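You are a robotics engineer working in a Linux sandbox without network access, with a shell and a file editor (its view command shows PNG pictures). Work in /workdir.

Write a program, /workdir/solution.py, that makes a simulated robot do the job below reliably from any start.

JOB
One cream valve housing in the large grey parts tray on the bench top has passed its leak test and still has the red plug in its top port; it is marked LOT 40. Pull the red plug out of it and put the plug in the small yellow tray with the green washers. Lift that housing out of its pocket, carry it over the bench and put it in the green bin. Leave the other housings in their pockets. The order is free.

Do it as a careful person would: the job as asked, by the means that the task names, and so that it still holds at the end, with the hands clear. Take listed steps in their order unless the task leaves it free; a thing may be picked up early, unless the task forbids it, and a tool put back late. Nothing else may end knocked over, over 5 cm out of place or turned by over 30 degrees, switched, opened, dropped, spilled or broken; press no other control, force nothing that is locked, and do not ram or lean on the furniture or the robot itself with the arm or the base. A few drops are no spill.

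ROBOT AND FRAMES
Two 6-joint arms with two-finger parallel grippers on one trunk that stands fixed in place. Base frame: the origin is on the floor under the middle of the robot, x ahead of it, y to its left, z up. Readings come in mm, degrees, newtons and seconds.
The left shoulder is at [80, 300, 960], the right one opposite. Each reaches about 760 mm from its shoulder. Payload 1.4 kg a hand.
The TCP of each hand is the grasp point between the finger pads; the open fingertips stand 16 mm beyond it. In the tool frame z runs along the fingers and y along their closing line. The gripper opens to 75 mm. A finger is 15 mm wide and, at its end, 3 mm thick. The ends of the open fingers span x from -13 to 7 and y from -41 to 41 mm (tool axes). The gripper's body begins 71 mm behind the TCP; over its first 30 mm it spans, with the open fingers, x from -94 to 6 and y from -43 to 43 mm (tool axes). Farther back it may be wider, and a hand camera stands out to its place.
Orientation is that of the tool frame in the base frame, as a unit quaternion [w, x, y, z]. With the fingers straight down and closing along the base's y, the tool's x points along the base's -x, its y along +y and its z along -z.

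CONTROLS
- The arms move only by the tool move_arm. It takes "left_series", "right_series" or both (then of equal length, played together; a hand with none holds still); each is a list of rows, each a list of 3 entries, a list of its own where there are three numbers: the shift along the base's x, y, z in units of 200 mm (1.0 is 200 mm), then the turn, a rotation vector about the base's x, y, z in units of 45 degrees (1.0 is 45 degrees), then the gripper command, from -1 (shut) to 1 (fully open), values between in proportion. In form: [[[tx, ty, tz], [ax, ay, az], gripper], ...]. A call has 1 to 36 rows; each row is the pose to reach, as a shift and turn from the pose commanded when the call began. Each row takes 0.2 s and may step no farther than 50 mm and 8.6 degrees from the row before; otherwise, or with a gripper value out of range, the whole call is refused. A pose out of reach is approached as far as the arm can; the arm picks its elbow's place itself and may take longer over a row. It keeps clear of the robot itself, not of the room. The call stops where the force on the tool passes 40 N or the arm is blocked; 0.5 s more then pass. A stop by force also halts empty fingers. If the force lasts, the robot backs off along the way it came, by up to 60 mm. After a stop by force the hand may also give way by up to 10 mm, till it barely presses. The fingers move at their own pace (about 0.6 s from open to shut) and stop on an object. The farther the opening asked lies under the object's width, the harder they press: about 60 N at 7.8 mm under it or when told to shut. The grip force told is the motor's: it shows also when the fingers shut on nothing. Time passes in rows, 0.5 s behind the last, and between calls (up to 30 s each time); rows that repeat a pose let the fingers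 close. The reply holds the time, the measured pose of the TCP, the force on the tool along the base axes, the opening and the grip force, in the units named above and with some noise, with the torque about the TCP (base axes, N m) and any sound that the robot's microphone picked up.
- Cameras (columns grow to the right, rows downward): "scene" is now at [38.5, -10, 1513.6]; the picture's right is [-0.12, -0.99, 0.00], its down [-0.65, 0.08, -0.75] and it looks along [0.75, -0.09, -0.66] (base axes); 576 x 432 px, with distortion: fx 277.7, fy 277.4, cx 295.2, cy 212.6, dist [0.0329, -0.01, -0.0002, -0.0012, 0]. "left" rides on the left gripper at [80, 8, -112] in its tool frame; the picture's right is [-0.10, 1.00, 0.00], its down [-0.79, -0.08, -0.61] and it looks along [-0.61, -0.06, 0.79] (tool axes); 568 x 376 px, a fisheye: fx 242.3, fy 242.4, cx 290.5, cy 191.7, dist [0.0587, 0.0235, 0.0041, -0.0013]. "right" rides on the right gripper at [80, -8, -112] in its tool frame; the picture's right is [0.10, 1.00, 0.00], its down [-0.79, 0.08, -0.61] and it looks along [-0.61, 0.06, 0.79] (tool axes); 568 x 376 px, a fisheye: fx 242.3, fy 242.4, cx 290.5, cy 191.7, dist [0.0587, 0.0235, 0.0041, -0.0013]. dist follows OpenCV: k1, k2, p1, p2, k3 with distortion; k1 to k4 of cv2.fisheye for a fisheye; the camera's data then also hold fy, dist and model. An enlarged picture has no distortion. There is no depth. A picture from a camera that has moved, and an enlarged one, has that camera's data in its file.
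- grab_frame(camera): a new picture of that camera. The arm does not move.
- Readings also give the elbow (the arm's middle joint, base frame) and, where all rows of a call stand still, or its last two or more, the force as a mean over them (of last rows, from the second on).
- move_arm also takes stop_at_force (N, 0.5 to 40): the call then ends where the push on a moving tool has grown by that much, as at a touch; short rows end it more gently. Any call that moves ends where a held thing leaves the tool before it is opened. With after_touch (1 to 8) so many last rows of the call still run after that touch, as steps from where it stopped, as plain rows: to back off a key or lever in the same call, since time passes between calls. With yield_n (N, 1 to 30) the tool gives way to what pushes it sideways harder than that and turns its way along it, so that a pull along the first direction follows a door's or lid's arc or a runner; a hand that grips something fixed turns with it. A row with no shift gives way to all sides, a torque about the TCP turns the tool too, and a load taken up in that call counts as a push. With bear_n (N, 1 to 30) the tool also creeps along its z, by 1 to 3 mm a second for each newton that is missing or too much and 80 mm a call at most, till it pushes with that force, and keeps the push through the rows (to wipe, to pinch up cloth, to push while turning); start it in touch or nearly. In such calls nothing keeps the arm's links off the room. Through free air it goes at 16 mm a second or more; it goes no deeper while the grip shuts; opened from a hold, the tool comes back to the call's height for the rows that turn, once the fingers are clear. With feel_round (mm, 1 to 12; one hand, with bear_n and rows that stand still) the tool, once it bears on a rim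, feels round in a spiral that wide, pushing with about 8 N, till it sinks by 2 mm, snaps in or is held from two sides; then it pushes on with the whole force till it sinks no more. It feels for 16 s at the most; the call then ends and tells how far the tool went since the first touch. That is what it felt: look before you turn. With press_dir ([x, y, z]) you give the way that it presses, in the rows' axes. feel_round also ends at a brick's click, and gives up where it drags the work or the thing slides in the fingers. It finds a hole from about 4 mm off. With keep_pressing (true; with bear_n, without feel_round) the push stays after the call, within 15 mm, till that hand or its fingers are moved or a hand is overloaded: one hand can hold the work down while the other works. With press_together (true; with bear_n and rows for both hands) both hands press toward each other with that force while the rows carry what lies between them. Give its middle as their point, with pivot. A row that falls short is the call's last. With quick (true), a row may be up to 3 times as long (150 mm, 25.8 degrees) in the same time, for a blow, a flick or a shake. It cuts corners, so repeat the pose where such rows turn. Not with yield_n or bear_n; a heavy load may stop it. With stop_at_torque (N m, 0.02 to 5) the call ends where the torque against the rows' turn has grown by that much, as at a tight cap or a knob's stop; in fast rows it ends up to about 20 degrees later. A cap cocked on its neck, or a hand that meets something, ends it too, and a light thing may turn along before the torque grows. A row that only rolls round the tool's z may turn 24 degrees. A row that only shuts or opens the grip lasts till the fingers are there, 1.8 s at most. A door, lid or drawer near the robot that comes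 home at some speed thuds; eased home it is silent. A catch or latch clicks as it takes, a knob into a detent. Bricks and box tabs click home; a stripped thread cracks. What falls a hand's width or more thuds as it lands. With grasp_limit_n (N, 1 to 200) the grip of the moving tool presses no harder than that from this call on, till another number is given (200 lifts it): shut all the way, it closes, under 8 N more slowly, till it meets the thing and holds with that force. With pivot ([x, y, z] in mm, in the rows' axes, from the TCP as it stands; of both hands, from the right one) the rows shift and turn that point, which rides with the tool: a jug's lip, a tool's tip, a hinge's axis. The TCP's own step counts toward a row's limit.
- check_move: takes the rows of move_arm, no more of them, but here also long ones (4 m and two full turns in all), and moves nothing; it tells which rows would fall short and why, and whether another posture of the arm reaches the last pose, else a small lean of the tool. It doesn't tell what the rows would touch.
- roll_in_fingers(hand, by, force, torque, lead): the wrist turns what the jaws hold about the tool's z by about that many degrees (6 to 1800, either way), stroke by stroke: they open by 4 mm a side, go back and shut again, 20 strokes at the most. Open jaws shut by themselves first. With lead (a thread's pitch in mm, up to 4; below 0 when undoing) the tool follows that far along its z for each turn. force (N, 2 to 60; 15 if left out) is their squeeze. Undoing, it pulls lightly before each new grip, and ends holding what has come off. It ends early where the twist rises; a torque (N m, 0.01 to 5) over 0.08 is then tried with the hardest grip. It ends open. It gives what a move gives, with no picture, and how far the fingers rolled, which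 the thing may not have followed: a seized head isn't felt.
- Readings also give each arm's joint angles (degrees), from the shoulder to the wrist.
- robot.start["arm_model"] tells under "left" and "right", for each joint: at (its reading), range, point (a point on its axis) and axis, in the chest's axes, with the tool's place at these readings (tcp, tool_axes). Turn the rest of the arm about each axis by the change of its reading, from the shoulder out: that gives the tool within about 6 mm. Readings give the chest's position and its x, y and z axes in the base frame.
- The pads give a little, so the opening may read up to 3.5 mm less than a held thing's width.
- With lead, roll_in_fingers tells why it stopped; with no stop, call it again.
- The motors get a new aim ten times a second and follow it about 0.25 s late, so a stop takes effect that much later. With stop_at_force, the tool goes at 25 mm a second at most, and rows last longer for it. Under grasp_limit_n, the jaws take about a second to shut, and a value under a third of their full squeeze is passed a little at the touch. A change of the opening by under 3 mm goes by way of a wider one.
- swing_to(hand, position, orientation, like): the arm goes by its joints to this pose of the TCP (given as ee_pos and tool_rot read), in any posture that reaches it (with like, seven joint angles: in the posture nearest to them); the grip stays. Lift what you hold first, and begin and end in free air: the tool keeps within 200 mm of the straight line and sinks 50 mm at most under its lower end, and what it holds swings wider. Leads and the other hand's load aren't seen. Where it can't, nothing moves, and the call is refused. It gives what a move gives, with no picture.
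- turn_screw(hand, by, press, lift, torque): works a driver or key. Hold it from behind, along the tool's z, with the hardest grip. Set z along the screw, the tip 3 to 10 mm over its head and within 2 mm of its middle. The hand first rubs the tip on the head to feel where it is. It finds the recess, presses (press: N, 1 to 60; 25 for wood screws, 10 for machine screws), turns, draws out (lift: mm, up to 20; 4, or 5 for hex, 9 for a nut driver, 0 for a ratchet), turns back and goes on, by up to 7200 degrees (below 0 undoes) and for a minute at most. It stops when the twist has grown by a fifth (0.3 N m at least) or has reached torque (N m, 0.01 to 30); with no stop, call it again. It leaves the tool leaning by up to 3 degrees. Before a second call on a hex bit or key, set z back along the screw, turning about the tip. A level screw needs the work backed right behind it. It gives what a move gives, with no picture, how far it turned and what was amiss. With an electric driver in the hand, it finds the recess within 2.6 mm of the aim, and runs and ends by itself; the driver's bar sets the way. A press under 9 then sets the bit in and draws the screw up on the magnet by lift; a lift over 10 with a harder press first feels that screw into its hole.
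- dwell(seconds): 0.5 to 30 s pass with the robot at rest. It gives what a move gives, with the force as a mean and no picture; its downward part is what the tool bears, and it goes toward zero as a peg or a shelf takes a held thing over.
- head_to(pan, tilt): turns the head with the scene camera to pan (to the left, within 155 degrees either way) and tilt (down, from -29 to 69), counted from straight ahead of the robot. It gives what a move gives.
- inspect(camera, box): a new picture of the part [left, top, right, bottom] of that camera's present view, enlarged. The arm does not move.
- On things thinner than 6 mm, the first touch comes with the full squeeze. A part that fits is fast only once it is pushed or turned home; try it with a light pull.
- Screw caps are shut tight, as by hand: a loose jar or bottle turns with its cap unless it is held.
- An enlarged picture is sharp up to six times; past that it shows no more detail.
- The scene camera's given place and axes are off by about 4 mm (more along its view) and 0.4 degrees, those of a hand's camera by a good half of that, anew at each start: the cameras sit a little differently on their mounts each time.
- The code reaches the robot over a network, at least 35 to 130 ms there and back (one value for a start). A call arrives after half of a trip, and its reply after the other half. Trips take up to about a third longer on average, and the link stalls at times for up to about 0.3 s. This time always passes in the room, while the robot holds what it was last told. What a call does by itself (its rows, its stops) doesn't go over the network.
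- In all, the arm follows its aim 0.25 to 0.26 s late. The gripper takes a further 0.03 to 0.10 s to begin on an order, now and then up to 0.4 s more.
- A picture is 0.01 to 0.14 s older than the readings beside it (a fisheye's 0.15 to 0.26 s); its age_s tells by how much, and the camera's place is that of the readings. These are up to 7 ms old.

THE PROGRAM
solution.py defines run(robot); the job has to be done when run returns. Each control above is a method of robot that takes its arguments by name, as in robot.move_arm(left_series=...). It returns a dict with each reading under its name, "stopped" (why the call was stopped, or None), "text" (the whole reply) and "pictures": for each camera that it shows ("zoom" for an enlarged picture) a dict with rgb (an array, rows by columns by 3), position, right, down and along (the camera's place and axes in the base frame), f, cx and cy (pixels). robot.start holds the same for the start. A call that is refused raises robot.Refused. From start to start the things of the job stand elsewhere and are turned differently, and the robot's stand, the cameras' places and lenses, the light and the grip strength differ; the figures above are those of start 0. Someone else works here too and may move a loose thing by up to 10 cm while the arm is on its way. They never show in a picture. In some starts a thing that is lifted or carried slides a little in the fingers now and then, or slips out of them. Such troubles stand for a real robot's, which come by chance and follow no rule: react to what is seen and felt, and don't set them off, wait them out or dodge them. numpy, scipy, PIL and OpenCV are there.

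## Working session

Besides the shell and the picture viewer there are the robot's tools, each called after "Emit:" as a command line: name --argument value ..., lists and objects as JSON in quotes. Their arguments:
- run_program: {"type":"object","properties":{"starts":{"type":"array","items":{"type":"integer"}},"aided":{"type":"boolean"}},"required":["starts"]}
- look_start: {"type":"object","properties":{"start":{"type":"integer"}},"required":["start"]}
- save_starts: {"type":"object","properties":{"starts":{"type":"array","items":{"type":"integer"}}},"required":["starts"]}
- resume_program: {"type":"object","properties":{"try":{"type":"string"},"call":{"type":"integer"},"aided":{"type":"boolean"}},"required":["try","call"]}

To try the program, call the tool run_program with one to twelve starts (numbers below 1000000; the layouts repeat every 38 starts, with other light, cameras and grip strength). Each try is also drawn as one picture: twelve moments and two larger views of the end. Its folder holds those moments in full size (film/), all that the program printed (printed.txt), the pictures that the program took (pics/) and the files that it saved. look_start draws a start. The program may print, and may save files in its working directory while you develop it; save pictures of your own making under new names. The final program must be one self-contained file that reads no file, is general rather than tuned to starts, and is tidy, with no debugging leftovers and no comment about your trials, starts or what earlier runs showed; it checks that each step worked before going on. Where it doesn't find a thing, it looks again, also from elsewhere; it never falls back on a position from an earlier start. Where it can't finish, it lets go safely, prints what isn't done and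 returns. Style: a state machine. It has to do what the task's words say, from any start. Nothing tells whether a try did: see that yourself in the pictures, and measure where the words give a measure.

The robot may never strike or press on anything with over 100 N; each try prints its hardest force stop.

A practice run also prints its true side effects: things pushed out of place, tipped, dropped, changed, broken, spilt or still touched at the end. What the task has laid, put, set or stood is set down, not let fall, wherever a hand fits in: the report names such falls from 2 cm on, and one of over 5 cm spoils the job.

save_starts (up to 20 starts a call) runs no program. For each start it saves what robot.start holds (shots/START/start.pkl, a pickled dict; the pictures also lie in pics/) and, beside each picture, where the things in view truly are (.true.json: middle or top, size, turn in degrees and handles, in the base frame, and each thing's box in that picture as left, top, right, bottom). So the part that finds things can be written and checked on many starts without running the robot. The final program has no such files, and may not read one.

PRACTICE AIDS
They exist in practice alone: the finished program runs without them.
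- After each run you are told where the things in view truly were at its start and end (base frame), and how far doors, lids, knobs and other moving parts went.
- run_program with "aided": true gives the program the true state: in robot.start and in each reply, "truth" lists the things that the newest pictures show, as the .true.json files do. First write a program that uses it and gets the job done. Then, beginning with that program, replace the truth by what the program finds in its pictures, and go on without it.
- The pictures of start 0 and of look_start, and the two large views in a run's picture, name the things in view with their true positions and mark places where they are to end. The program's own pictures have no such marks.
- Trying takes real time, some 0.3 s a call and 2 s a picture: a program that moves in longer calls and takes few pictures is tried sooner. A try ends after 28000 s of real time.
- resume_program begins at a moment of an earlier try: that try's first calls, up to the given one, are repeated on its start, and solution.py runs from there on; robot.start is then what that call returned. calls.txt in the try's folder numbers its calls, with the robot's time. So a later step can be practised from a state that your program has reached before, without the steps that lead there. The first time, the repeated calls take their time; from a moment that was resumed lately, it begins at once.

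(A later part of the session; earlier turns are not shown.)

```bash
cd /workdir && cat src/50_rig.py src/40_planning.py
```

```text
# ------------------------------------------------------------------ the robot

OPEN = 75
LEAST_WIDTH = {'housing': 10, 'plug': 1.2}
TRUNK = (np.eye(4), Solid([box((-200, 130), span(200), (0, 1600))]))


class Setback(Exception):
    """A step did not work out. The remedy names the state to go on with."""

    def __init__(self, reason, remedy='recover'):
        super().__init__(reason)
        self.remedy = remedy


# A picture or a plan that leaves the arithmetic nothing to work on counts as a setback, too.
TROUBLES = (Setback, ValueError, cv2.error)


class Hand:
    """What is known of one arm: its readings, and the thing in its fingers."""

    def __init__(self, side, readings):
        self.side, self.readings = side, readings
        self.linkage = Linkage(readings['arm_model'][side], readings['chest position'])
        self.mount = inverse(self.pose) @ Camera(readings['pictures'][side]).pose
        self.opening = OPEN
        self.load, self.held, self.ajar = None, None, OPEN  # the thing, its pose in the tool, the opening that frees it
        self.trail = []  # the poses that lead back out of a tight place, nearest last

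    @property
    def pose(self):
        pose = shift(self.readings[self.side + '_ee_pos'])
        pose[:3, :3] = Rotation.from_quat(np.roll(self.readings[self.side + '_tool_rot'], -1)).as_matrix()
        return pose

    @property
    def width(self):
        return self.readings[self.side + '_grip_width']

    def room(self, poses):
        return self.linkage.joints(poses)[1]

    def solid(self, opening=None):
        return hand_solid(self.side, 2 * round((self.width if opening is None else opening) / 2))

    def skin(self, spacing):
        """Points on the hand and on its load, in the tool frame."""
        load = [apply(self.held, self.load.solid.skin(spacing))] if self.load else []
        return np.vstack([self.solid(max(self.width, self.opening)).skin(spacing), *load])

    def limbs(self):
        """The upper arm and the forearm, roughly, as an obstacle."""
        links = self.linkage.links(self.linkage.joints(self.pose)[0])
        shoulder, elbow, wrist = (apply(links[i], self.linkage.points[i]) for i in (1, 2, 3))
        cube = box(span(40), span(40), span(40))
        return np.eye(4), Solid([np.vstack([cube + elbow, cube + end]) for end in (shoulder, wrist)])

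    def obstacles(self):
        load = [(self.pose @ self.held, self.load.solid)] if self.load else []
        return [(self.pose, self.solid()), self.limbs(), *load]


class Rig:
    """The robot's moves and looks."""

    def __init__(self, robot):
        self.robot, self.readings = robot, dict(robot.start)
        self.left, self.right = self.hands = Hand('left', self.readings), Hand('right', self.readings)
        self.cameras = {name: Camera(picture) for name, picture in robot.start['pictures'].items()}
        self.whites, self.gaze, self.last_held = {}, None, {}

    def other(self, hand):
        return self.right if hand is self.left else self.left

    def call(self, control, **arguments):
        """Call a control, take in its readings and notice a load that has gone."""
        try:
            reply = getattr(self.robot, control)(**arguments)
        except self.robot.Refused as refusal:
            raise Setback(f'{control} was refused: {refusal}')
        self.readings.update(reply)
        for hand in (hand for hand in self.hands if hand.load):
            self.last_held[hand.load.name] = place(hand.pose @ hand.held)
            if hand.width < LEAST_WIDTH[hand.load.name]:
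                name, hand.load = hand.load.name, None
                hand.trail = hand.trail or [shift(Z * 30) @ hand.pose @ back(60)]
                raise Setback(f'the {name} slipped out of the {hand.side} hand')
        return reply

    def drive(self, steps):
        """Play steps, counted from the present pose, on one hand or on both."""
        def row(hand, step):
            return [(step[:3] / 200).tolist(), (step[3:] / 45).tolist(), 2 * hand.opening / OPEN - 1]

        rows = {hand.side + '_series': [row(hand, step) for step in series] for hand, series in steps.items()}
        reply = self.call('move_arm', **rows)
        if reply['stopped']:
            raise Setback(f'a move was stopped: {reply["stopped"]}')

    def follow(self, hand, path, pace):
        """Move along finely spaced poses, by at most pace mm and 7 degrees a row."""
        steps = step_between(path[:-1], path[1:])
        way = np.r_[0, np.cumsum(np.maximum(norm(steps[:, :3]) / pace, norm(steps[:, 3:]) / 7))]
        count = int(way[-1]) + 1
        marks = np.interp(np.linspace(0, way[-1], count + 1)[1:], way, np.arange(len(way)))
        index = np.minimum(marks.astype(int), len(steps) - 1)
        rows = np.concatenate([path[:1], stepped(path[index], steps[index] * (marks - index)[:, None])])
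        for first in range(0, count, 22):
            self.drive({hand: step_between(rows[first], rows[first + 1:first + 23])})

    def move(self, hand, goal, pace=20):
        if hand.room(goal) < -10:
            raise Setback(f'the {hand.side} hand cannot reach its goal')
        self.follow(hand, np.array([hand.pose, goal]), pace)

    def nudge(self, hand, by):
        self.follow(hand, np.array([hand.pose, shift(by) @ hand.pose]), 10)

    def settle(self, hand, goal, tolerance, pace=15, shortfall=0):
        """Move straight to a pose, and go on correcting, since friction holds the joints back.
        Corrections that bring no way strain the arm against something, so they are taken back.
        That is a setback unless the hand is within the shortfall of its goal."""
        strain = np.zeros(3)
        for _ in range(9):
            error = step_between(hand.pose, goal)
            if norm(error[:3]) < tolerance and norm(error[3:]) < max(tolerance, 1.5):
                return
            if norm(strain) > 45:
                break
            self.move(hand, goal, pace)
            strain += place(goal) - place(hand.pose)
        missing = norm(place(goal) - place(hand.pose))
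        if norm(strain) > 25:
            self.nudge(hand, -strain + 15 * unit(strain))
        if missing > tolerance + 6 + shortfall:
            raise Setback(f'the {hand.side} hand is held back')

    def lower(self, hand, depth):
        """Go down in small steps, by depth or till the hand stops following; then take the strain off."""
        heights = [place(hand.pose)[2]]
        while heights[0] - heights[-1] < depth - 2:
            self.nudge(hand, -Z * 5)
            heights.append(place(hand.pose)[2])
            if len(heights) > 4 and heights[-5] - heights[-1] < 5:
                return self.nudge(hand, Z * 15)

    def withdraw(self, hand):
        while hand.trail:
            self.follow(hand, np.array([hand.pose, hand.trail.pop()]), 20)

    def travel(self, hand, goal, obstacles, front=None):
        """Move to a pose along a bow of the joints that clears the obstacles and keeps a load beyond x = front."""
        linkage, skin, other = hand.linkage, hand.skin(26), self.other(hand)
        obstacles = [*obstacles, *other.obstacles(), TRUNK]

        def gaps(poses):
            return np.minimum(clearance(poses, skin, obstacles, 45), elbow_room(hand, poses, other, other.pose))

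        ends = np.array([hand.pose, goal])
        (start, end), (first_gap, last_gap) = linkage.joints(ends)[0], gaps(ends)
        shares = np.linspace(0, 1, 15)[1:-1, None]
        wanted = np.minimum(45, np.minimum(first_gap + 80 * shares, last_gap + 80 * (1 - shares)))

        def route(bows, share):
            middle = np.clip((start + end) / 2 + bows, linkage.limits[:, 0] + 4, linkage.limits[:, 1] - 4)
            share = share[..., None]
            return linkage.pose((1 - share) ** 2 * start + 2 * share * (1 - share) * middle + share ** 2 * end)

        def spare(bows):
            poses = route(bows, shares)
            worst = np.minimum(gaps(poses) - wanted, 0).min(0)
            if hand.load:
                worst += np.minimum(place(poses)[..., 0] - min(front, *place(ends)[:, 0]), 0).min(0) / 4
            return worst - norm(bows) / 30

        bow = np.zeros(6)
        if spare(bow[None])[0] < -3:
            bow, score = search(lambda bows: -norm(bows), spare, [span(100)] * 6, rounds=5, count=48)
            if score < -35:
                raise Setback(f'there is no free way for the {hand.side} hand')
        self.follow(hand, route(bow, np.linspace(0, 1, 60)), 28 if hand.load else 42)
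        if norm(place(hand.pose) - place(goal)) > 45:
            raise Setback(f'the {hand.side} hand did not get through')

    def grip(self, hand, opening):
        hand.opening = opening
        self.drive({hand: np.zeros((2, 6))})

    def release(self, hand, opening):
        hand.load = None
        self.grip(hand, opening)

    def turn_head(self, gaze):
        if gaze != self.gaze:
            self.call('head_to', pan=gaze[0], tilt=gaze[1])
            self.gaze = gaze

    def view(self, name, picture):
        if name not in self.whites:
            self.whites[name] = white_of(picture['rgb'])
        view = View(name, picture, self.whites[name])
        for hand in self.hands:
            if name == 'scene':
                view.mark('hidden', hand.obstacles())
            elif name == hand.side:
                view.mark('hidden', [(hand.pose, Solid(finger_pieces(round(hand.width))))])
        return view

    def look(self, name):
        picture = self.call('grab_frame', camera=name)['pictures'][name]
        self.cameras[name] = Camera(picture)
        return self.view(name, picture)

    def zoom(self, name, points, margin):
        """A picture of these points with a margin round them: enlarged, unless they fill the view."""
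        camera = self.cameras[name]
        if name != 'scene':
            self.call('dwell', seconds=.5)
            hand = self.left if name == 'left' else self.right
            camera.pose = hand.pose @ hand.mount
        pixels = camera.project(points)
        margin *= camera.focal[0] / norm(points.mean(0) - place(camera.pose))
        low = np.clip(pixels.min(0) - margin, 0, camera.size - 20).astype(int)
        high = np.clip(pixels.max(0) + margin, low + 20, camera.size).astype(int)
        if (high - low).max() > 340:
            return self.look(name)
        if name not in self.whites:
            self.look(name)
        reply = self.call('inspect', camera=name, box=[*low.tolist(), *high.tolist()])
        return self.view(name, reply['pictures']['zoom'])


# ------------------------------------------------------------------ planning

RANDOM = np.random.default_rng(0)
ARM_WIDTH = 165


class Linkage:
    """An arm with a base yaw, three parallel pitch joints and two wrist axes that meet."""

    def __init__(self, model, chest):
        used = norm(np.array(model['axis'], float)) > .5
        self.home = np.array(model['at'], float)[used]
        self.limits = np.array(model['range'], float)[used]
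        self.axes = unit(np.array(model['axis'], float)[used])
        self.points = np.array(model['point'], float)[used] + chest
        self.tool = shift(np.add(model['tcp'], chest))
        self.tool[:3, :3] = Rotation.from_matrix(np.transpose(model['tool_axes'])).as_matrix()

        square = np.r_[self.home[:4], self.limits[4].mean(), self.home[5]]
        links = np.array(self.links(square))
        self.axes = np.einsum('nij,nj->ni', links[:, :3, :3], self.axes)
        self.points = np.array([apply(link, point) for link, point in zip(links, self.points)])
        self.home, self.tool = square, links[-1] @ self.tool
        self.wrist = self.points[5] + self.axes[5] * ((self.points[4] - self.points[5]) @ self.axes[5])

    def links(self, joints):
        moves = (shift(point) @ turn(axis, joints[..., i] - self.home[i]) @ shift(-point)
                 for i, (axis, point) in enumerate(zip(self.axes, self.points)))
        return list(itertools.accumulate(moves, np.matmul))

    def pose(self, joints):
        return self.links(joints)[-1] @ self.tool

    def bones(self, poses):
        """Points from the elbow to the wrist, for these tool poses."""
        links = self.links(self.joints(poses)[0])
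        forearm = apply(links[2], np.linspace(self.points[2], self.points[3], 6))
        return np.concatenate([forearm, apply(links[4], self.wrist[None])], -2)

    def joints(self, poses):
        """Joint angles for tool poses, and how much room they leave to the limits (about mm)."""
        def level(v):
            return (v - self.points[0]) @ (X + 1j * Y)

        def upright(v):
            return v @ (Z + 1j * np.cross(self.axes[1], Z))

        move = poses @ inverse(self.tool)
        yaw = np.angle(level(apply(move, self.wrist)) / level(self.wrist), deg=True)
        move = shift(self.points[0]) @ turn(Z, -yaw) @ shift(-self.points[0]) @ move
        basis = np.array([self.axes[3], self.axes[4], np.cross(self.axes[3], self.axes[4])])
        turns = Rotation.from_matrix((basis @ move[..., :3, :3] @ basis.T).reshape(-1, 3, 3))
        pitch, swing, roll = turns.as_euler('XYZ', degrees=True).T.reshape((3,) + yaw.shape)

        upper, fore = upright(np.diff(self.points[1:4], axis=0))
        reach = upright(apply(move, self.wrist) - self.points[1])
        reach = reach - upright(self.wrist - self.points[3]) * np.exp(1j * np.radians(pitch))
        bend = np.arccos(np.clip((abs(reach) ** 2 - abs(upper) ** 2 - abs(fore) ** 2)
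                                 / (2 * abs(upper * fore)), -1, 1)) - np.angle(fore / upper)
        shoulder, elbow = np.angle(reach / (upper + fore * np.exp(1j * bend)), deg=True), np.degrees(bend)
        joints = self.home + np.stack([yaw * self.axes[0, 2], shoulder, elbow, pitch - shoulder - elbow,
                                       swing, roll * (basis[2] @ self.axes[5])], -1)
        middle, half = self.limits.mean(1), np.ptp(self.limits, axis=1) / 2
        joints = (joints - middle + 180) % 360 - 180 + middle
        room = 2.5 * (half - abs(joints - middle)).min(-1)
        return joints, np.minimum(room, abs(upper) + abs(fore) - abs(reach))


def across(hand, poses):
    """The level axis about which a hand at these poses leans farther away from its shoulder."""
    return np.cross(unit((place(poses) - hand.linkage.points[0]) * (X + Y)), Z)


def elbow_room(hand, poses, other, other_poses):
    """How far the two arms are from getting in each other's way, on the scale of the other gaps."""
    one, two = hand.linkage.bones(poses), other.linkage.bones(other_poses)
    return 2.5 * (norm(one[..., None, :] - two[..., None, :, :]).min((-1, -2)) - ARM_WIDTH)


def clearance(poses, points, obstacles, cap=60):
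    """For each pose, the least gap between the points that ride on it and the (pose, solid) obstacles."""
    cloud = apply(poses.reshape(-1, 4, 4), points).reshape(-1, 3).T.astype(np.float32, order='C')
    gaps = np.full(cloud.shape[1], float(cap))
    for pose, solid in obstacles:
        corners = apply(pose, solid.corners)
        near = np.flatnonzero(cloud[2] < corners[:, 2].max() + cap)
        low, high = corners.min(0)[:, None] - cap, corners.max(0)[:, None] + cap
        near = near[((cloud[:, near] > low) & (cloud[:, near] < high)).all(0)]
        gaps[near] = np.minimum(gaps[near], solid.gap(apply(inverse(pose), cloud[:, near].T)))
    return gaps.reshape(poses.shape[:-2] + (-1,)).min(-1)


def search(rough, fine, bounds, rounds=7, count=140):
    """The parameters within bounds that score best; the cheap score picks those worth the dear one."""
    low, high = np.array(bounds, float).T
    trials = RANDOM.uniform(low, high, (60 * count, len(low)))
    best, scores = trials[:0], np.zeros(0)
    for stage in range(rounds):
        trials = trials[np.argsort(-rough(trials), kind='stable')[:count * (1 if stage else 3)]]
        best, scores = np.vstack([best, trials]), np.r_[scores, fine(trials)]
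        order = np.argsort(-scores)[:count // 8]
        best, scores = best[order], scores[order]
        scatter = (high - low) * .1 * .7 ** stage * RANDOM.normal(size=(2 * count, len(low)))
        trials = np.clip(RANDOM.choice(best, 2 * count) + scatter, low, high)
    return best[0], scores[0]


Grasp = namedtuple('Grasp', 'pose opening widths')
TUBE = Grasp(shift([-54, 0, 17]) @ aim(0, 68), 75, (30, 48))
STEEP_TUBE = Grasp(shift([-56, 0, 20]) @ aim(0, 30), 70, (30, 48))
TOWER = Grasp(shift([61.5, 0, 36]) @ aim(180, 30), 64, (22, 50))
TABS = [Grasp(PLUG_SEAT @ turn(Z, side) @ shift([0, 2, -.5]) @ aim(90, lean) @ shift([-7, 0, -16]), 20, (1.5, 6))
        for lean in (50, 25) for side in (0, 180)]
TAKEOVERS = {'left': [TUBE, TOWER], 'right': [TOWER, STEEP_TUBE]}

# Where a thing that lies anyhow can be held: across the site's y, up to slide away along its x.
Site = namedtuple('Site', 'pose opening widths slide round')
SITES = {
    'housing': [Site(shift([-57, 0, 18]), 64, (30, 48), 7, True),
                Site(shift([60, 0, 3]) @ turn(Y, 90), 64, (22, 50), 28, False),
                *(Site(shift([-50, side, -28]) @ turn(X, 90), 38, (12, 32), 12, False) for side in span(17))],
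    'plug': [Site(shift([0, 0, -3.5]) @ turn(Y, 90), 50, (15, 33), 0, True),
             Site(turn(X, 90), 50, (15, 33), 0, False)]}

Plan = namedtuple('Plan', 'quality hand grasp stations')


def rate_approach(hand, opening, paths, obstacles):
    """How well a hand reaches and clears paths that run from afar to a grasp and then up."""
    solid = hand.solid(opening)
    tips, body = solid.skin(5), solid.skin(26)
    tips, body = tips[tips[:, 2] > -25], body[body[:, 2] < -25]
    entry = np.array([paths[1], blend(paths[1], paths[2], .6), paths[2]])
    return np.min([hand.room(paths).min(0) / 3, clearance(entry, tips, obstacles, 9).min(0),
                   clearance(paths[:3], body, obstacles, 20).min(0) / 2], axis=0)


def plan_site(hand, site, pose, obstacles, needs):
    """The best way for a hand onto one site of a thing. It leaves the other hand room for each need,
    which is a choice of (pose, solid) places. These and the stations are in the thing's frame."""
    def grasps(x, askew):
        slide, roll, yaw, pitch, flip, shallow = x[:, :6].T
        return site.pose @ shift(np.outer(slide, X)) @ turn(X, roll * (site.round or askew)) \
            @ turn(Z, yaw * askew) @ turn(Y, pitch) @ turn(Z, 180 * flip.round()) @ back(shallow)

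    def paths(x):
        grasp = pose @ grasps(x, True)
        far = stepped(grasp @ back(45), np.c_[np.zeros((len(x), 3)), across(hand, grasp) * x[:, 6:]]) @ back(60)
        return np.array([far, grasp @ back(45), grasp, shift(Z * 45) @ grasp])

    def cost(x):
        return (abs(x[:, 1]) * (not site.round) + abs(x[:, 2])) / 10 + x[:, 5] / 5 + x[:, 6] / 30

    def rough(x):
        path = paths(x)
        return np.minimum(hand.room(path).min(0) / 3, 9) - cost(x) / 2 - 20 * ramp(tilt_of(path[2]), 115, 85)

    def fine(x):
        held, skin = grasps(x, False), hand.solid(site.widths[1]).skin(16)
        rooms = [np.max([clearance(held, skin, [choice], 20) for choice in need], axis=0) for need in needs]
        ratings = [np.maximum(room / 2 + 4, 1) for room in rooms]
        return np.min([rate_approach(hand, site.opening, paths(x), obstacles), *ratings], axis=0) - cost(x)

    bounds = [span(site.slide), span(180 if site.round else 30), span(30), span(180), (0, 1), (0, 12), (0, 35)]
    best, quality = search(rough, fine, bounds, count=100)
    grasp = Grasp(grasps(best[None], False)[0], site.opening, site.widths)
    return Plan(quality, hand, grasp, inverse(pose) @ paths(best[None])[:3, 0])


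def plan_holding(holder, region, obstacles, cost, strains=(np.eye(4),), helper=None, stations=()):
    """A pose in a region for a held thing, within reach also when strained and clear all round,
    where a helping hand reaches its stations as well. Returns the pose and its quality."""
    grip = inverse(holder.held)
    skin = apply(grip, holder.skin(26))

    def poses(x):
        return shift(x[:, :3]) @ attitude(aim(x[:, 3], x[:, 4]) @ turn(Z, x[:, 5]) @ holder.held)

    def rough(x, gaps=()):
        pose = poses(x)
        rooms = [holder.room(pose @ strain @ grip) for strain in strains] + [helper.room(pose @ s) for s in stations]
        return np.minimum(np.min([*rooms, *gaps], axis=0), 50) - cost(pose)

    def fine(x):
        pose = poses(x)
        return rough(x, [clearance(pose, skin, obstacles), clearance(pose @ strains[-1], skin, obstacles) + 20,
                         *(clearance(pose @ s, helper.solid(40).skin(26), obstacles) for s in stations[:2]),
                         *(elbow_room(holder, pose @ grip, helper, pose @ s) for s in stations[:2])])

    best, quality = search(rough, fine, [*region, span(110), (10, 120), span(120)], rounds=9, count=120)
    return poses(best[None])[0], quality


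def plan_descent(hand, other, container, target, obstacles):
    """Hand poses, in the container's frame, from above it down to where the load touches its floor.
    Returns them and their quality."""
    grip, load = inverse(hand.held), hand.load.solid
    obstacles = [(target, container.walls), *obstacles, *other.obstacles()]
    skin, bare = hand.skin(16), hand.solid().skin(26)

    def paths(x, shares):
        lie = turn(Z, x[:, 2]) @ turn(Y, x[:, 3]) @ turn(X, x[:, 4] + x[:, 8])
        low = target @ shift(np.c_[x[:, :2], container.floor - load.bottom(lie)]) @ lie @ grip
        rise = np.c_[x[:, 5:7], np.full(len(x), container.entry), across(hand, low) * x[:, 7:8]]
        return stepped(low, np.multiply.outer(shares, rise))

    def cost(x):
        top = paths(x, 1.)
        sight = apply(inverse(top @ hand.mount), apply(target, Z * container.height))
        aside = np.maximum(np.degrees(np.arctan2(abs(sight[:, :2]), sight[:, 2:])) - (40, 24), 0)
        return abs(x[:, 3:5]).sum(1) / 16 + norm(x[:, :2]) / 25 + norm(x[:, 5:8]) / 80 + aside.sum(1) / 4 \
            + 4 * (x[:, 8] != 0) + norm(step_between(hand.pose, top)[:, 3:]) / 60

    def rough(x):
        return np.minimum(hand.room(paths(x, [1, 0])).min(0), 30) - cost(x)

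    def fine(x):
        poses = paths(x, [1, .75, .5, .25, 0])
        return np.min([clearance(poses, skin, obstacles, 30), clearance(poses, bare, [(target, BENCH)], 30),
                       elbow_room(hand, poses, other, other.pose), hand.room(poses)], axis=(0, 1)) - cost(x)

    plans = []
    for side in (0, 90, -90, 180):
        if tilt_of(turn(X, side) @ grip) > 100 - container.tilt and not any(quality > 8 for _, quality in plans):
            plans += [search(rough, fine, [*map(span, container.leeway), headings, *[span(container.tilt)] * 2,
                                           span(100), span(100), (-10, 40), (side, side)], rounds=9, count=100)
                      for headings in container.headings]
    if not plans:
        return None, -np.inf
    best, quality = max(plans, key=lambda plan: plan[1])
    return inverse(target) @ paths(best[None], [1, .65, .3, 0])[:, 0], quality
```

```bash
cd /workdir && sed -n '/STATE pull_plug/,/STATE stow_plug/p' runs/033_start1044/trace.txt | cut -c1-170; echo ======; sed -n '/STATE stow_housing/,$p' runs/033_start1049/trace.txt | cut -c1-170
```

```text
 27   26.7 STATE pull_plug
 29   28.3   see left housing OK [526,169,999][-1,6,7] [0.81, 0.8, 0.35, 0.8] 0.8 d [-5, 0, 2, 0, 0, 0]
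 29   28.3   held left [-57,0,15][177,67,178] 37.4
 30   31.7   travel left [448,171,1105][88,55,129] [3, 0, 6, -3, 2, 0]
 30   31.7   meet right 36.0 [-5,-6,48][-90,50,180]
 31   35.5   travel right [417,67,1180][-134,73,-178] [-4, -2, 3, 0, -1, 0]
 34   36.5   see right housing OK [482,131,1115][-48,0,25] [0.72, 0.63, 0.74, 0.73] 0.74 d [-13, -4, 18, 2, -1, -2]
 37   39.2   see right housing OK [482,132,1115][-49,0,25] [0.74, 0.67, 0.74, 0.75] 0.75 d [-1, 1, 1, 0, 0, -1]
 44   44.9   see right housing OK [491,138,1113][-50,1,10] [0.69, 0.63, 0.66, 0.67] 0.7 d [9, 6, -2, -9, 12, -1]
 44   44.9 SETBACK in settle the right hand cannot reach its goal
 44   44.9 STATE recover
 45   46.9 STATE survey
 46   50.1   travel left [435,238,1051][157,67,179] [-3, -3, 3, 1, 0, 0]
 47   53.9   travel right [290,-490,1130][165,50,180] [-2, -7, -2, 0, 0, -1]
 49   53.9   see scene tray OK [582,-3,910][142,0,0] [0.99, 0.99, 0.99, 0.99] 0.99 d [-16, -1, 10, 0, 0, 142]
 51   53.9   see scene bin OK [544,-229,902][-100,0,0] [0.93, 0.93, 0.71, 0.71] 0.94 d [-5, 12, 2, 0, 0, -100]
 51   53.9 STATE pull_plug
 53   55.7   see left housing OK [485,216,1038][-20,1,1] [0.82, 0.82, 0.83, 0.73] 0.83 d [0, 1, 0, 0, 0, 1]
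 53   55.7   held left [-57,0,15][176,67,178] 37.4
 54   58.0   travel left [431,181,1095][86,60,118] [4, 1, -1, -1, 1, -1]
 54   58.0   meet right 35.6 [-5,-6,48][-90,50,180]
 55   62.0   travel right [406,78,1167][-102,73,-153] [-2, 1, 2, -1, 0, 1]
 57   63.1   see right housing OK [469,147,1104][-41,-8,30] [0.77, 0.74, 0.65, 0.76] 0.77 d [-15, -5, 16, 4, -3, -2]
 60   65.6   see right housing OK [470,149,1105][-42,-7,28] [0.72, 0.72, 0.76, 0.75] 0.76 d [1, 2, 1, -1, 2, -1]
 66   70.5   see right housing OK [478,154,1104][-43,-6,16] [0.74, 0.72, 0.75, 0.72] 0.75 d [9, 5, -1, -7, 8, -2]
 71   75.0   see right housing OK [472,147,1105][-39,-7,22] [0.66, 0.66, 0.65, 0.65] 0.66 d [-6, -8, 1, 4, -4, 4]
 75   78.7   see right housing OK [472,146,1105][-39,-6,22] [0.62, 0.62, 0.58, 0.62] 0.62 d [0, 0, 1, 0, 0, 0]
 79   82.2   see right housing OK [479,155,1103][-41,-7,14] [0.6, 0.67, 0.61, 0.59] 0.67 d [7, 8, -2, -6, 5, -2]
 83   86.0   see right housing OK [470,148,1104][-40,-6,22] [0.7, 0.7, 0.7, 0.57] 0.71 d [-9, -6, 1, 6, -5, 2]
 88   90.3   see right housing OK [479,155,1102][-41,-6,13] [0.63, 0.6, 0.69, 0.62] 0.69 d [9, 7, -2, -7, 6, -3]
 97   99.0   settle right [-1.4 -0.5  5.7  0.2 -0.1 -0.1] room 5
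 98  100.2   grip right 0 0.0 [460,151,1148][-119,63,-166]
 99  101.3   grip right 20 19.7 [460,150,1147][-119,62,-167]
 99  101.3 SETBACK in pull_plug the right hand missed its hold on the housing
 99  101.3 STATE recover
102  104.4 STATE survey
103  106.5   travel left [436,240,1049][158,67,178] [-2, 1, 5, 1, -2, 1]
104  110.3   travel right [290,-490,1130][165,50,180] [-1, -8, 0, -1, -1, -1]
106  110.3   see scene tray OK [582,-3,910][142,0,0] [0.99, 0.99, 0.99, 0.99] 0.99 d [-16, -1, 10, 0, 0, 142]
108  110.3   see scene bin OK [544,-229,903][-100,0,0] [0.93, 0.93, 0.7, 0.71] 0.94 d [-5, 12, 3, 0, 0, -100]
108  110.3 STATE pull_plug
110  112.3   see left housing OK [483,226,1037][-17,0,2] [0.62, 0.43, 0.64, 0.49] 0.68 d [-5, 2, -3, 0, 1, 1]
110  112.3   held left [-51,0,16][175,68,177] 37.3
111  114.8   travel left [473,183,1090][95,39,117] [-2, 2, -5, 0, 2, -2]
111  114.8   meet right 31.7 [-5,-6,48][-90,50,180]
112  118.6   travel right [459,62,1111][127,84,66] [-4, 5, -2, 0, 1, 1]
114  119.6   see right housing OK [512,163,1081][-28,10,40] [0.77, 0.75, 0.76, 0.76] 0.77 d [-8, -8, 13, 0, 5, 1]
118  122.9   see right housing OK [513,161,1081][-28,10,40] [0.83, 0.8, 0.83, 0.83] 0.83 d [1, -2, 1, -1, 0, 0]
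124  128.0   see right housing OK [513,163,1082][-27,10,39] [0.73, 0.73, 0.73, 0.72] 0.73 d [0, 2, 1, -1, 0, 1]
128  131.3   see right housing OK [513,163,1082][-27,10,39] [0.63, 0.66, 0.63, 0.64] 0.64 d [0, 0, 0, 0, 0, 0]
130  133.8   settle right [ 0.3  0.6  0.9  0.1 -0.3 -0.1] room 94
131  135.0   grip right 0 2.8 [497,133,1117][157,80,94]
138  141.7    TEXT ['heard: pop']
141  144.2   see right plug OK [465,83,1171][-24,9,32] [0.89, 0.78, 0.77, 0.71] 0.89 d [2, 2, 0, -11, 4, 2]
141  144.2   held right [-1,-11,15][-91,62,179] 2.8
141  144.2 STATE stow_plug
======
143  145.5 STATE stow_housing
143  145.5   descent 14.9 [0,2,76][-101,-29,25]
144  151.9   travel right [484,-351,1198][-86,-6,-134] [3, 5, -5, 0, 2, 1]
146  152.9   see right housing OK [526,-312,1145][-107,-26,51] [0.89, 0.86, 0.73, 0.85] 0.89 d [0, -1, 1, 0, 0, 0]
146  152.9   held right [61,1,35][0,30,-180] 26.6
148  154.4   see right bin OK [562,-312,870][4,5,1] [0.91, 0.92, 0.92, 0.78] 0.93 d [-25, 5, -18, 1, 5, -1]
148  154.4   descent 15.9 [0,2,75][-103,-28,24]
152  159.0   see right bin OK [564,-310,871][4,4,2] [0.95, 0.94, 0.94, 0.95] 0.95 d [2, 2, 1, 1, 0, 0]
156  162.8   see right bin OK [566,-312,877][4,6,2] [0.94, 0.94, 0.95, 0.95] 0.96 d [2, -2, 5, 0, 2, 0]
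160  166.7   see right bin OK [568,-314,884][4,8,2] [0.94, 0.95, 0.97, 0.96] 0.97 d [1, -2, 7, 0, 2, 0]
160  166.7 SETBACK in settle the right hand cannot reach its goal
160  166.7 STATE recover
163  170.5 STATE survey
164  174.4   travel right [500,-27,1038][-123,46,178] [-2, -7, 9, -3, -1, -2]
166  174.4   see scene tray OK [608,-94,892][57,0,0] [0.95, 0.95, 0.95, 0.95] 0.95 d [40, -1, -8, 0, 0, 57]
176  183.3   travel left [370,160,1120][165,35,180] [0, 2, -1, 0, -1, 0]
180  185.5   see left bin FAIL [579,-324,918][2,-1,-1] [0.7, 0.52, 0.35, 0.1] 0.72 d [-16, 12, 18, -1, -1, 2]
181  188.2   travel left [290,490,1130][-165,50,-180] [0, -3, 0, -1, 1, 0]
184  189.4   stowed? plug True
184  189.4 STATE stow_housing
184  189.4   descent 14.3 [4,-3,68][96,-20,-23]
185  196.0   travel right [523,-273,1183][87,7,135] [3, 9, -9, -2, 3, 0]
187  197.0   see right housing OK [571,-315,1124][103,-12,-42] [0.69, 0.67, 0.66, 0.45] 0.79 d [5, -7, -10, -2, 0, -4]
187  197.0   held right [69,0,48][2,26,-180] 26.6
189  198.5   see right bin OK [563,-308,878][4,5,2] [0.9, 0.81, 0.9, 0.64] 0.9 d [-25, 9, -11, 1, 5, -1]
189  198.5   descent 16.8 [7,-8,61][93,-11,-22]
192  202.3   see right bin OK [565,-307,876][4,4,2] [0.93, 0.93, 0.93, 0.93] 0.93 d [2, 0, -2, 0, 0, 0]
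200  209.1   see right bin OK [566,-311,879][4,5,1] [0.95, 0.95, 0.95, 0.95] 0.95 d [2, -3, 4, 0, 1, 0]
204  212.8   see right bin OK [566,-312,887][4,6,1] [0.95, 0.95, 0.95, 0.95] 0.95 d [-1, -1, 8, 0, 1, 0]
207  216.7   settle right [-2.3  0.6  0.7 -0.   0.1  0.1] room 7
218  225.5   lowered 22.5 of 24
219  226.7   grip right 41 40.3 [572,-268,986][87,14,158]
222  230.8 STATE survey
223  233.8   travel right [290,-490,1130][165,50,180] [1, -3, 9, 1, -1, 0]
225  233.8   see scene tray OK [606,-91,895][57,0,1] [0.99, 0.99, 0.99, 0.99] 0.99 d [3, 1, -5, 1, 0, 57]
227  233.8   see scene bin OK [584,-316,888][6,0,0] [0.99, 0.98, 0.91, 0.91] 0.99 d [5, -6, -12, 0, 0, 6]
229  233.8   stowed? housing True
231  233.8   stowed? plug True
231  233.8 STATE report
```

```bash
cd /workdir && sed -n '/STATE pick_housing/,/STATE pull_plug/p' runs/033_start1042/trace.txt | head -40 | cut -c1-170; sed -n '/STATE pull_plug/,/STATE pick_housing/p' runs/033_start1042/trace.txt | head -30 | cut -c1-170; cat dev/sheet.py
```

```text
 11    8.7 STATE pick_housing
 11    8.7   pick left 9.0 [-54,0,17][180,68,180] 75
 12   12.0   travel left [373,210,1024][180,68,180] [0, 2, 6, 1, -1, 0]
 15   13.1   see left housing OK [523,215,938][0,6,2] [0.63, 0.48, 0.81, 0.67] 0.81 d [-6, 6, -27, 2, 5, 0]
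 19   17.4   see left housing OK [527,218,942][2,4,2] [0.73, 0.53, 0.73, 0.74] 0.75 d [3, 3, 4, 0, -1, 2]
 24   22.7   settle left [ 0.9  0.3  0.3  0.  -0.1 -0. ] room 105
 25   24.0   grip left 0 37.7 [475,217,963][177,64,175]
 28   27.5   see left housing OK [522,219,988][1,6,2] [0.28, 0.8, 0.5, 0.62] 0.67 d [0, 1, -18, -1, -1, 0]
 28   27.5   held left [-55,-1,36][179,67,179] 29.0
 28   27.5 STATE pull_plug
 48   52.3 STATE pick_housing
 48   52.3   pick left 1.8 [-65,-8,25][-29,-7,-123] 64
 49   63.4   travel left [324,350,1027][-75,-16,-115] [0, 4, 1, 0, 0, 0]
 51   64.5   see left housing OK [469,310,952][-43,-14,1] [0.69, 0.7, 0.76, 0.69] 0.76 d [-5, -11, -22, -2, -2, 1]
 54   67.2   see left housing OK [472,314,948][-46,-11,-2] [0.8, 0.8, 0.82, 0.8] 0.82 d [3, 4, -3, -1, 4, -3]
 58   71.1   see left housing OK [472,315,956][-44,-10,-2] [0.82, 0.83, 0.72, 0.74] 0.83 d [-1, 1, 7, 2, 1, 2]
 62   74.0   see left housing OK [471,316,955][-45,-10,-2] [0.83, 0.83, 0.83, 0.62] 0.86 d [-1, 0, -1, -1, -1, -1]
 67   79.1   settle left [ 0.2  0.5 -0.  -0.2  0.2  0. ] room 43
 68   80.7   grip left 0 35.4 [420,361,976][-75,-17,-118]
 71   83.7   see left housing OK [466,311,1012][-49,-5,-4] [0.73, 0.77, 0.67, 0.58] 0.77 d [6, 0, 1, -3, -2, 1]
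 71   83.7   held left [-68,-12,27][-25,-11,-121] 35.4
 71   83.7 STATE pull_plug
 28   27.5 STATE pull_plug
 30   29.0   see left housing OK [522,219,988][1,6,2] [0.78, 0.52, 0.58, 0.56] 0.67 d [0, 0, 0, 0, 0, 0]
 30   29.0   held left [-55,-1,36][179,67,178] 29.0
 31   33.2   travel left [485,248,1115][71,35,128] [-1, 1, 3, -3, 2, 0]
 31   33.2   meet right 30.0 [-5,-6,48][-90,50,180]
 32   37.7   travel right [422,154,1131][128,76,100] [1, -2, 1, -1, 0, 0]
 35   38.8   see right housing FAIL [505,224,1053][-59,15,38] [0.21, 0.23, 0.2, 0.24] 0.24 d [-21, 6, -25, 2, 0, 3]
 37   40.4   see right housing FAIL [541,237,1038][-54,23,42] [0.14, 0.09, 0.26, 0.22] 0.28 d [16, 19, -40, 10, 2, 7]
 37   40.4 SETBACK in pull_plug the right camera does not find the housing
 37   40.4 STATE recover
 37   40.4 STATE survey
 38   40.4 SETBACK in call the housing slipped out of the left hand
 38   40.4 STATE recover
 39   45.6 STATE survey
 40   47.5   travel left [290,490,1130][-165,50,-180] [0, -1, 5, 0, -1, 0]
 41   52.3   travel right [290,-490,1130][165,50,180] [-1, -3, 2, 0, 0, 0]
 43   52.3   see scene tray OK [490,62,907][-3,0,0] [0.99, 0.99, 0.99, 0.99] 0.99 d [-10, -15, 7, 0, 0, -3]
 45   52.3   see scene bin OK [526,-215,900][10,0,0] [0.97, 0.9, 0.97, 0.9] 0.97 d [-7, -1, 0, 0, 0, 10]
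 47   52.3   stowed? housing False
 48   52.3   see scene housing OK [468,317,980][-45,-11,1] [0.99, 0.68, 0.37, 0.78] 0.99 d [-4, 2, 6, -6, -10, -14]
 48   52.3   see scene housing OK [468,317,980][-44,-11,1] [0.92, 0.93, 0.92, 0.93] 0.93 d [0, 0, 0, 0, 0, 0]
 48   52.3   loose? housing [474,321,973][-44,-11,1]
 48   52.3 STATE pick_housing
 71   83.7 STATE pull_plug
 73   85.2   see left housing OK [467,312,1011][-49,-5,-4] [0.74, 0.73, 0.74, 0.62] 0.74 d [0, 1, 0, -1, 0, 0]
 73   85.2   held left [-68,-13,28][-25,-10,-121] 35.4
 74   89.3   travel left [439,231,1101][-58,11,-91] [7, 3, 5, 4, 2, -2]
 75   90.1   meet right 35.3 [-5,-6,48][-90,50,180]
 76   94.4   travel right [447,118,1141][-177,84,125] [0, 0, 2, 0, -1, 0]
 78   95.4   see right housing OK [504,217,1080][-31,5,31] [0.75, 0.75, 0.75, 0.75] 0.8 d [-6, -3, -4, -4, 3, 0]
import sys,cv2,glob,numpy as np
run=glob.glob(f'/workdir/runs/{sys.argv[1]}*')[0]; ns=sys.argv[2:]
fs=[f'{run}/fit_{int(n):03d}.jpg' if n.isdigit() else glob.glob(f'{run}/{n}*')[-1] for n in ns] or sorted(glob.glob(run+'/fit_*.jpg'))
k=min(len(fs),4 if len(fs)>6 or len(fs)==4 else 3) if len(fs)<13 else 6; s=min(568,1560//k)
o=np.zeros((s*((len(fs)+k-1)//k),s*k,3),np.uint8)
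for i,f in enumerate(fs):
    im=cv2.imread(f); r=s/max(im.shape[:2]); im=cv2.resize(im,None,fx=r,fy=r,interpolation=cv2.INTER_AREA)[:s,:s]
    o[i//k*s:i//k*s+im.shape[0],i%k*s:i%k*s+im.shape[1]]=im
cv2.imwrite('/workdir/pics/sheet.png',o)
```

```bash
cd /workdir && python3 dev/sheet.py 033_start1044 57 60 66 71 75 79 83 88 && cp pics/sheet.png pics/sheet_a.png && python3 dev/sheet.py 033_start1042 28 30 35 37 48 51 && ls runs/033_start1042 | head -50
```

```text
calls.txt
film
film.png
fit_007.jpg
fit_007.pkl
fit_009.jpg
fit_009.pkl
fit_011.jpg
fit_011.pkl
fit_015.jpg
fit_015.pkl
fit_019.jpg
fit_019.pkl
fit_028.jpg
fit_028.pkl
fit_030.jpg
fit_030.pkl
fit_035.jpg
fit_035.pkl
fit_037.jpg
fit_037.pkl
fit_043.jpg
fit_043.pkl
fit_045.jpg
fit_045.pkl
fit_048.jpg
fit_048.pkl
fit_051.jpg
fit_051.pkl
fit_054.jpg
fit_054.pkl
fit_058.jpg
fit_058.pkl
fit_062.jpg
fit_062.pkl
fit_071.jpg
fit_071.pkl
fit_073.jpg
fit_073.pkl
fit_078.jpg
fit_078.pkl
fit_083.jpg
fit_083.pkl
fit_086.jpg
fit_086.pkl
fit_101.jpg
fit_101.pkl
fit_104.jpg
fit_104.pkl
fit_106.jpg
```

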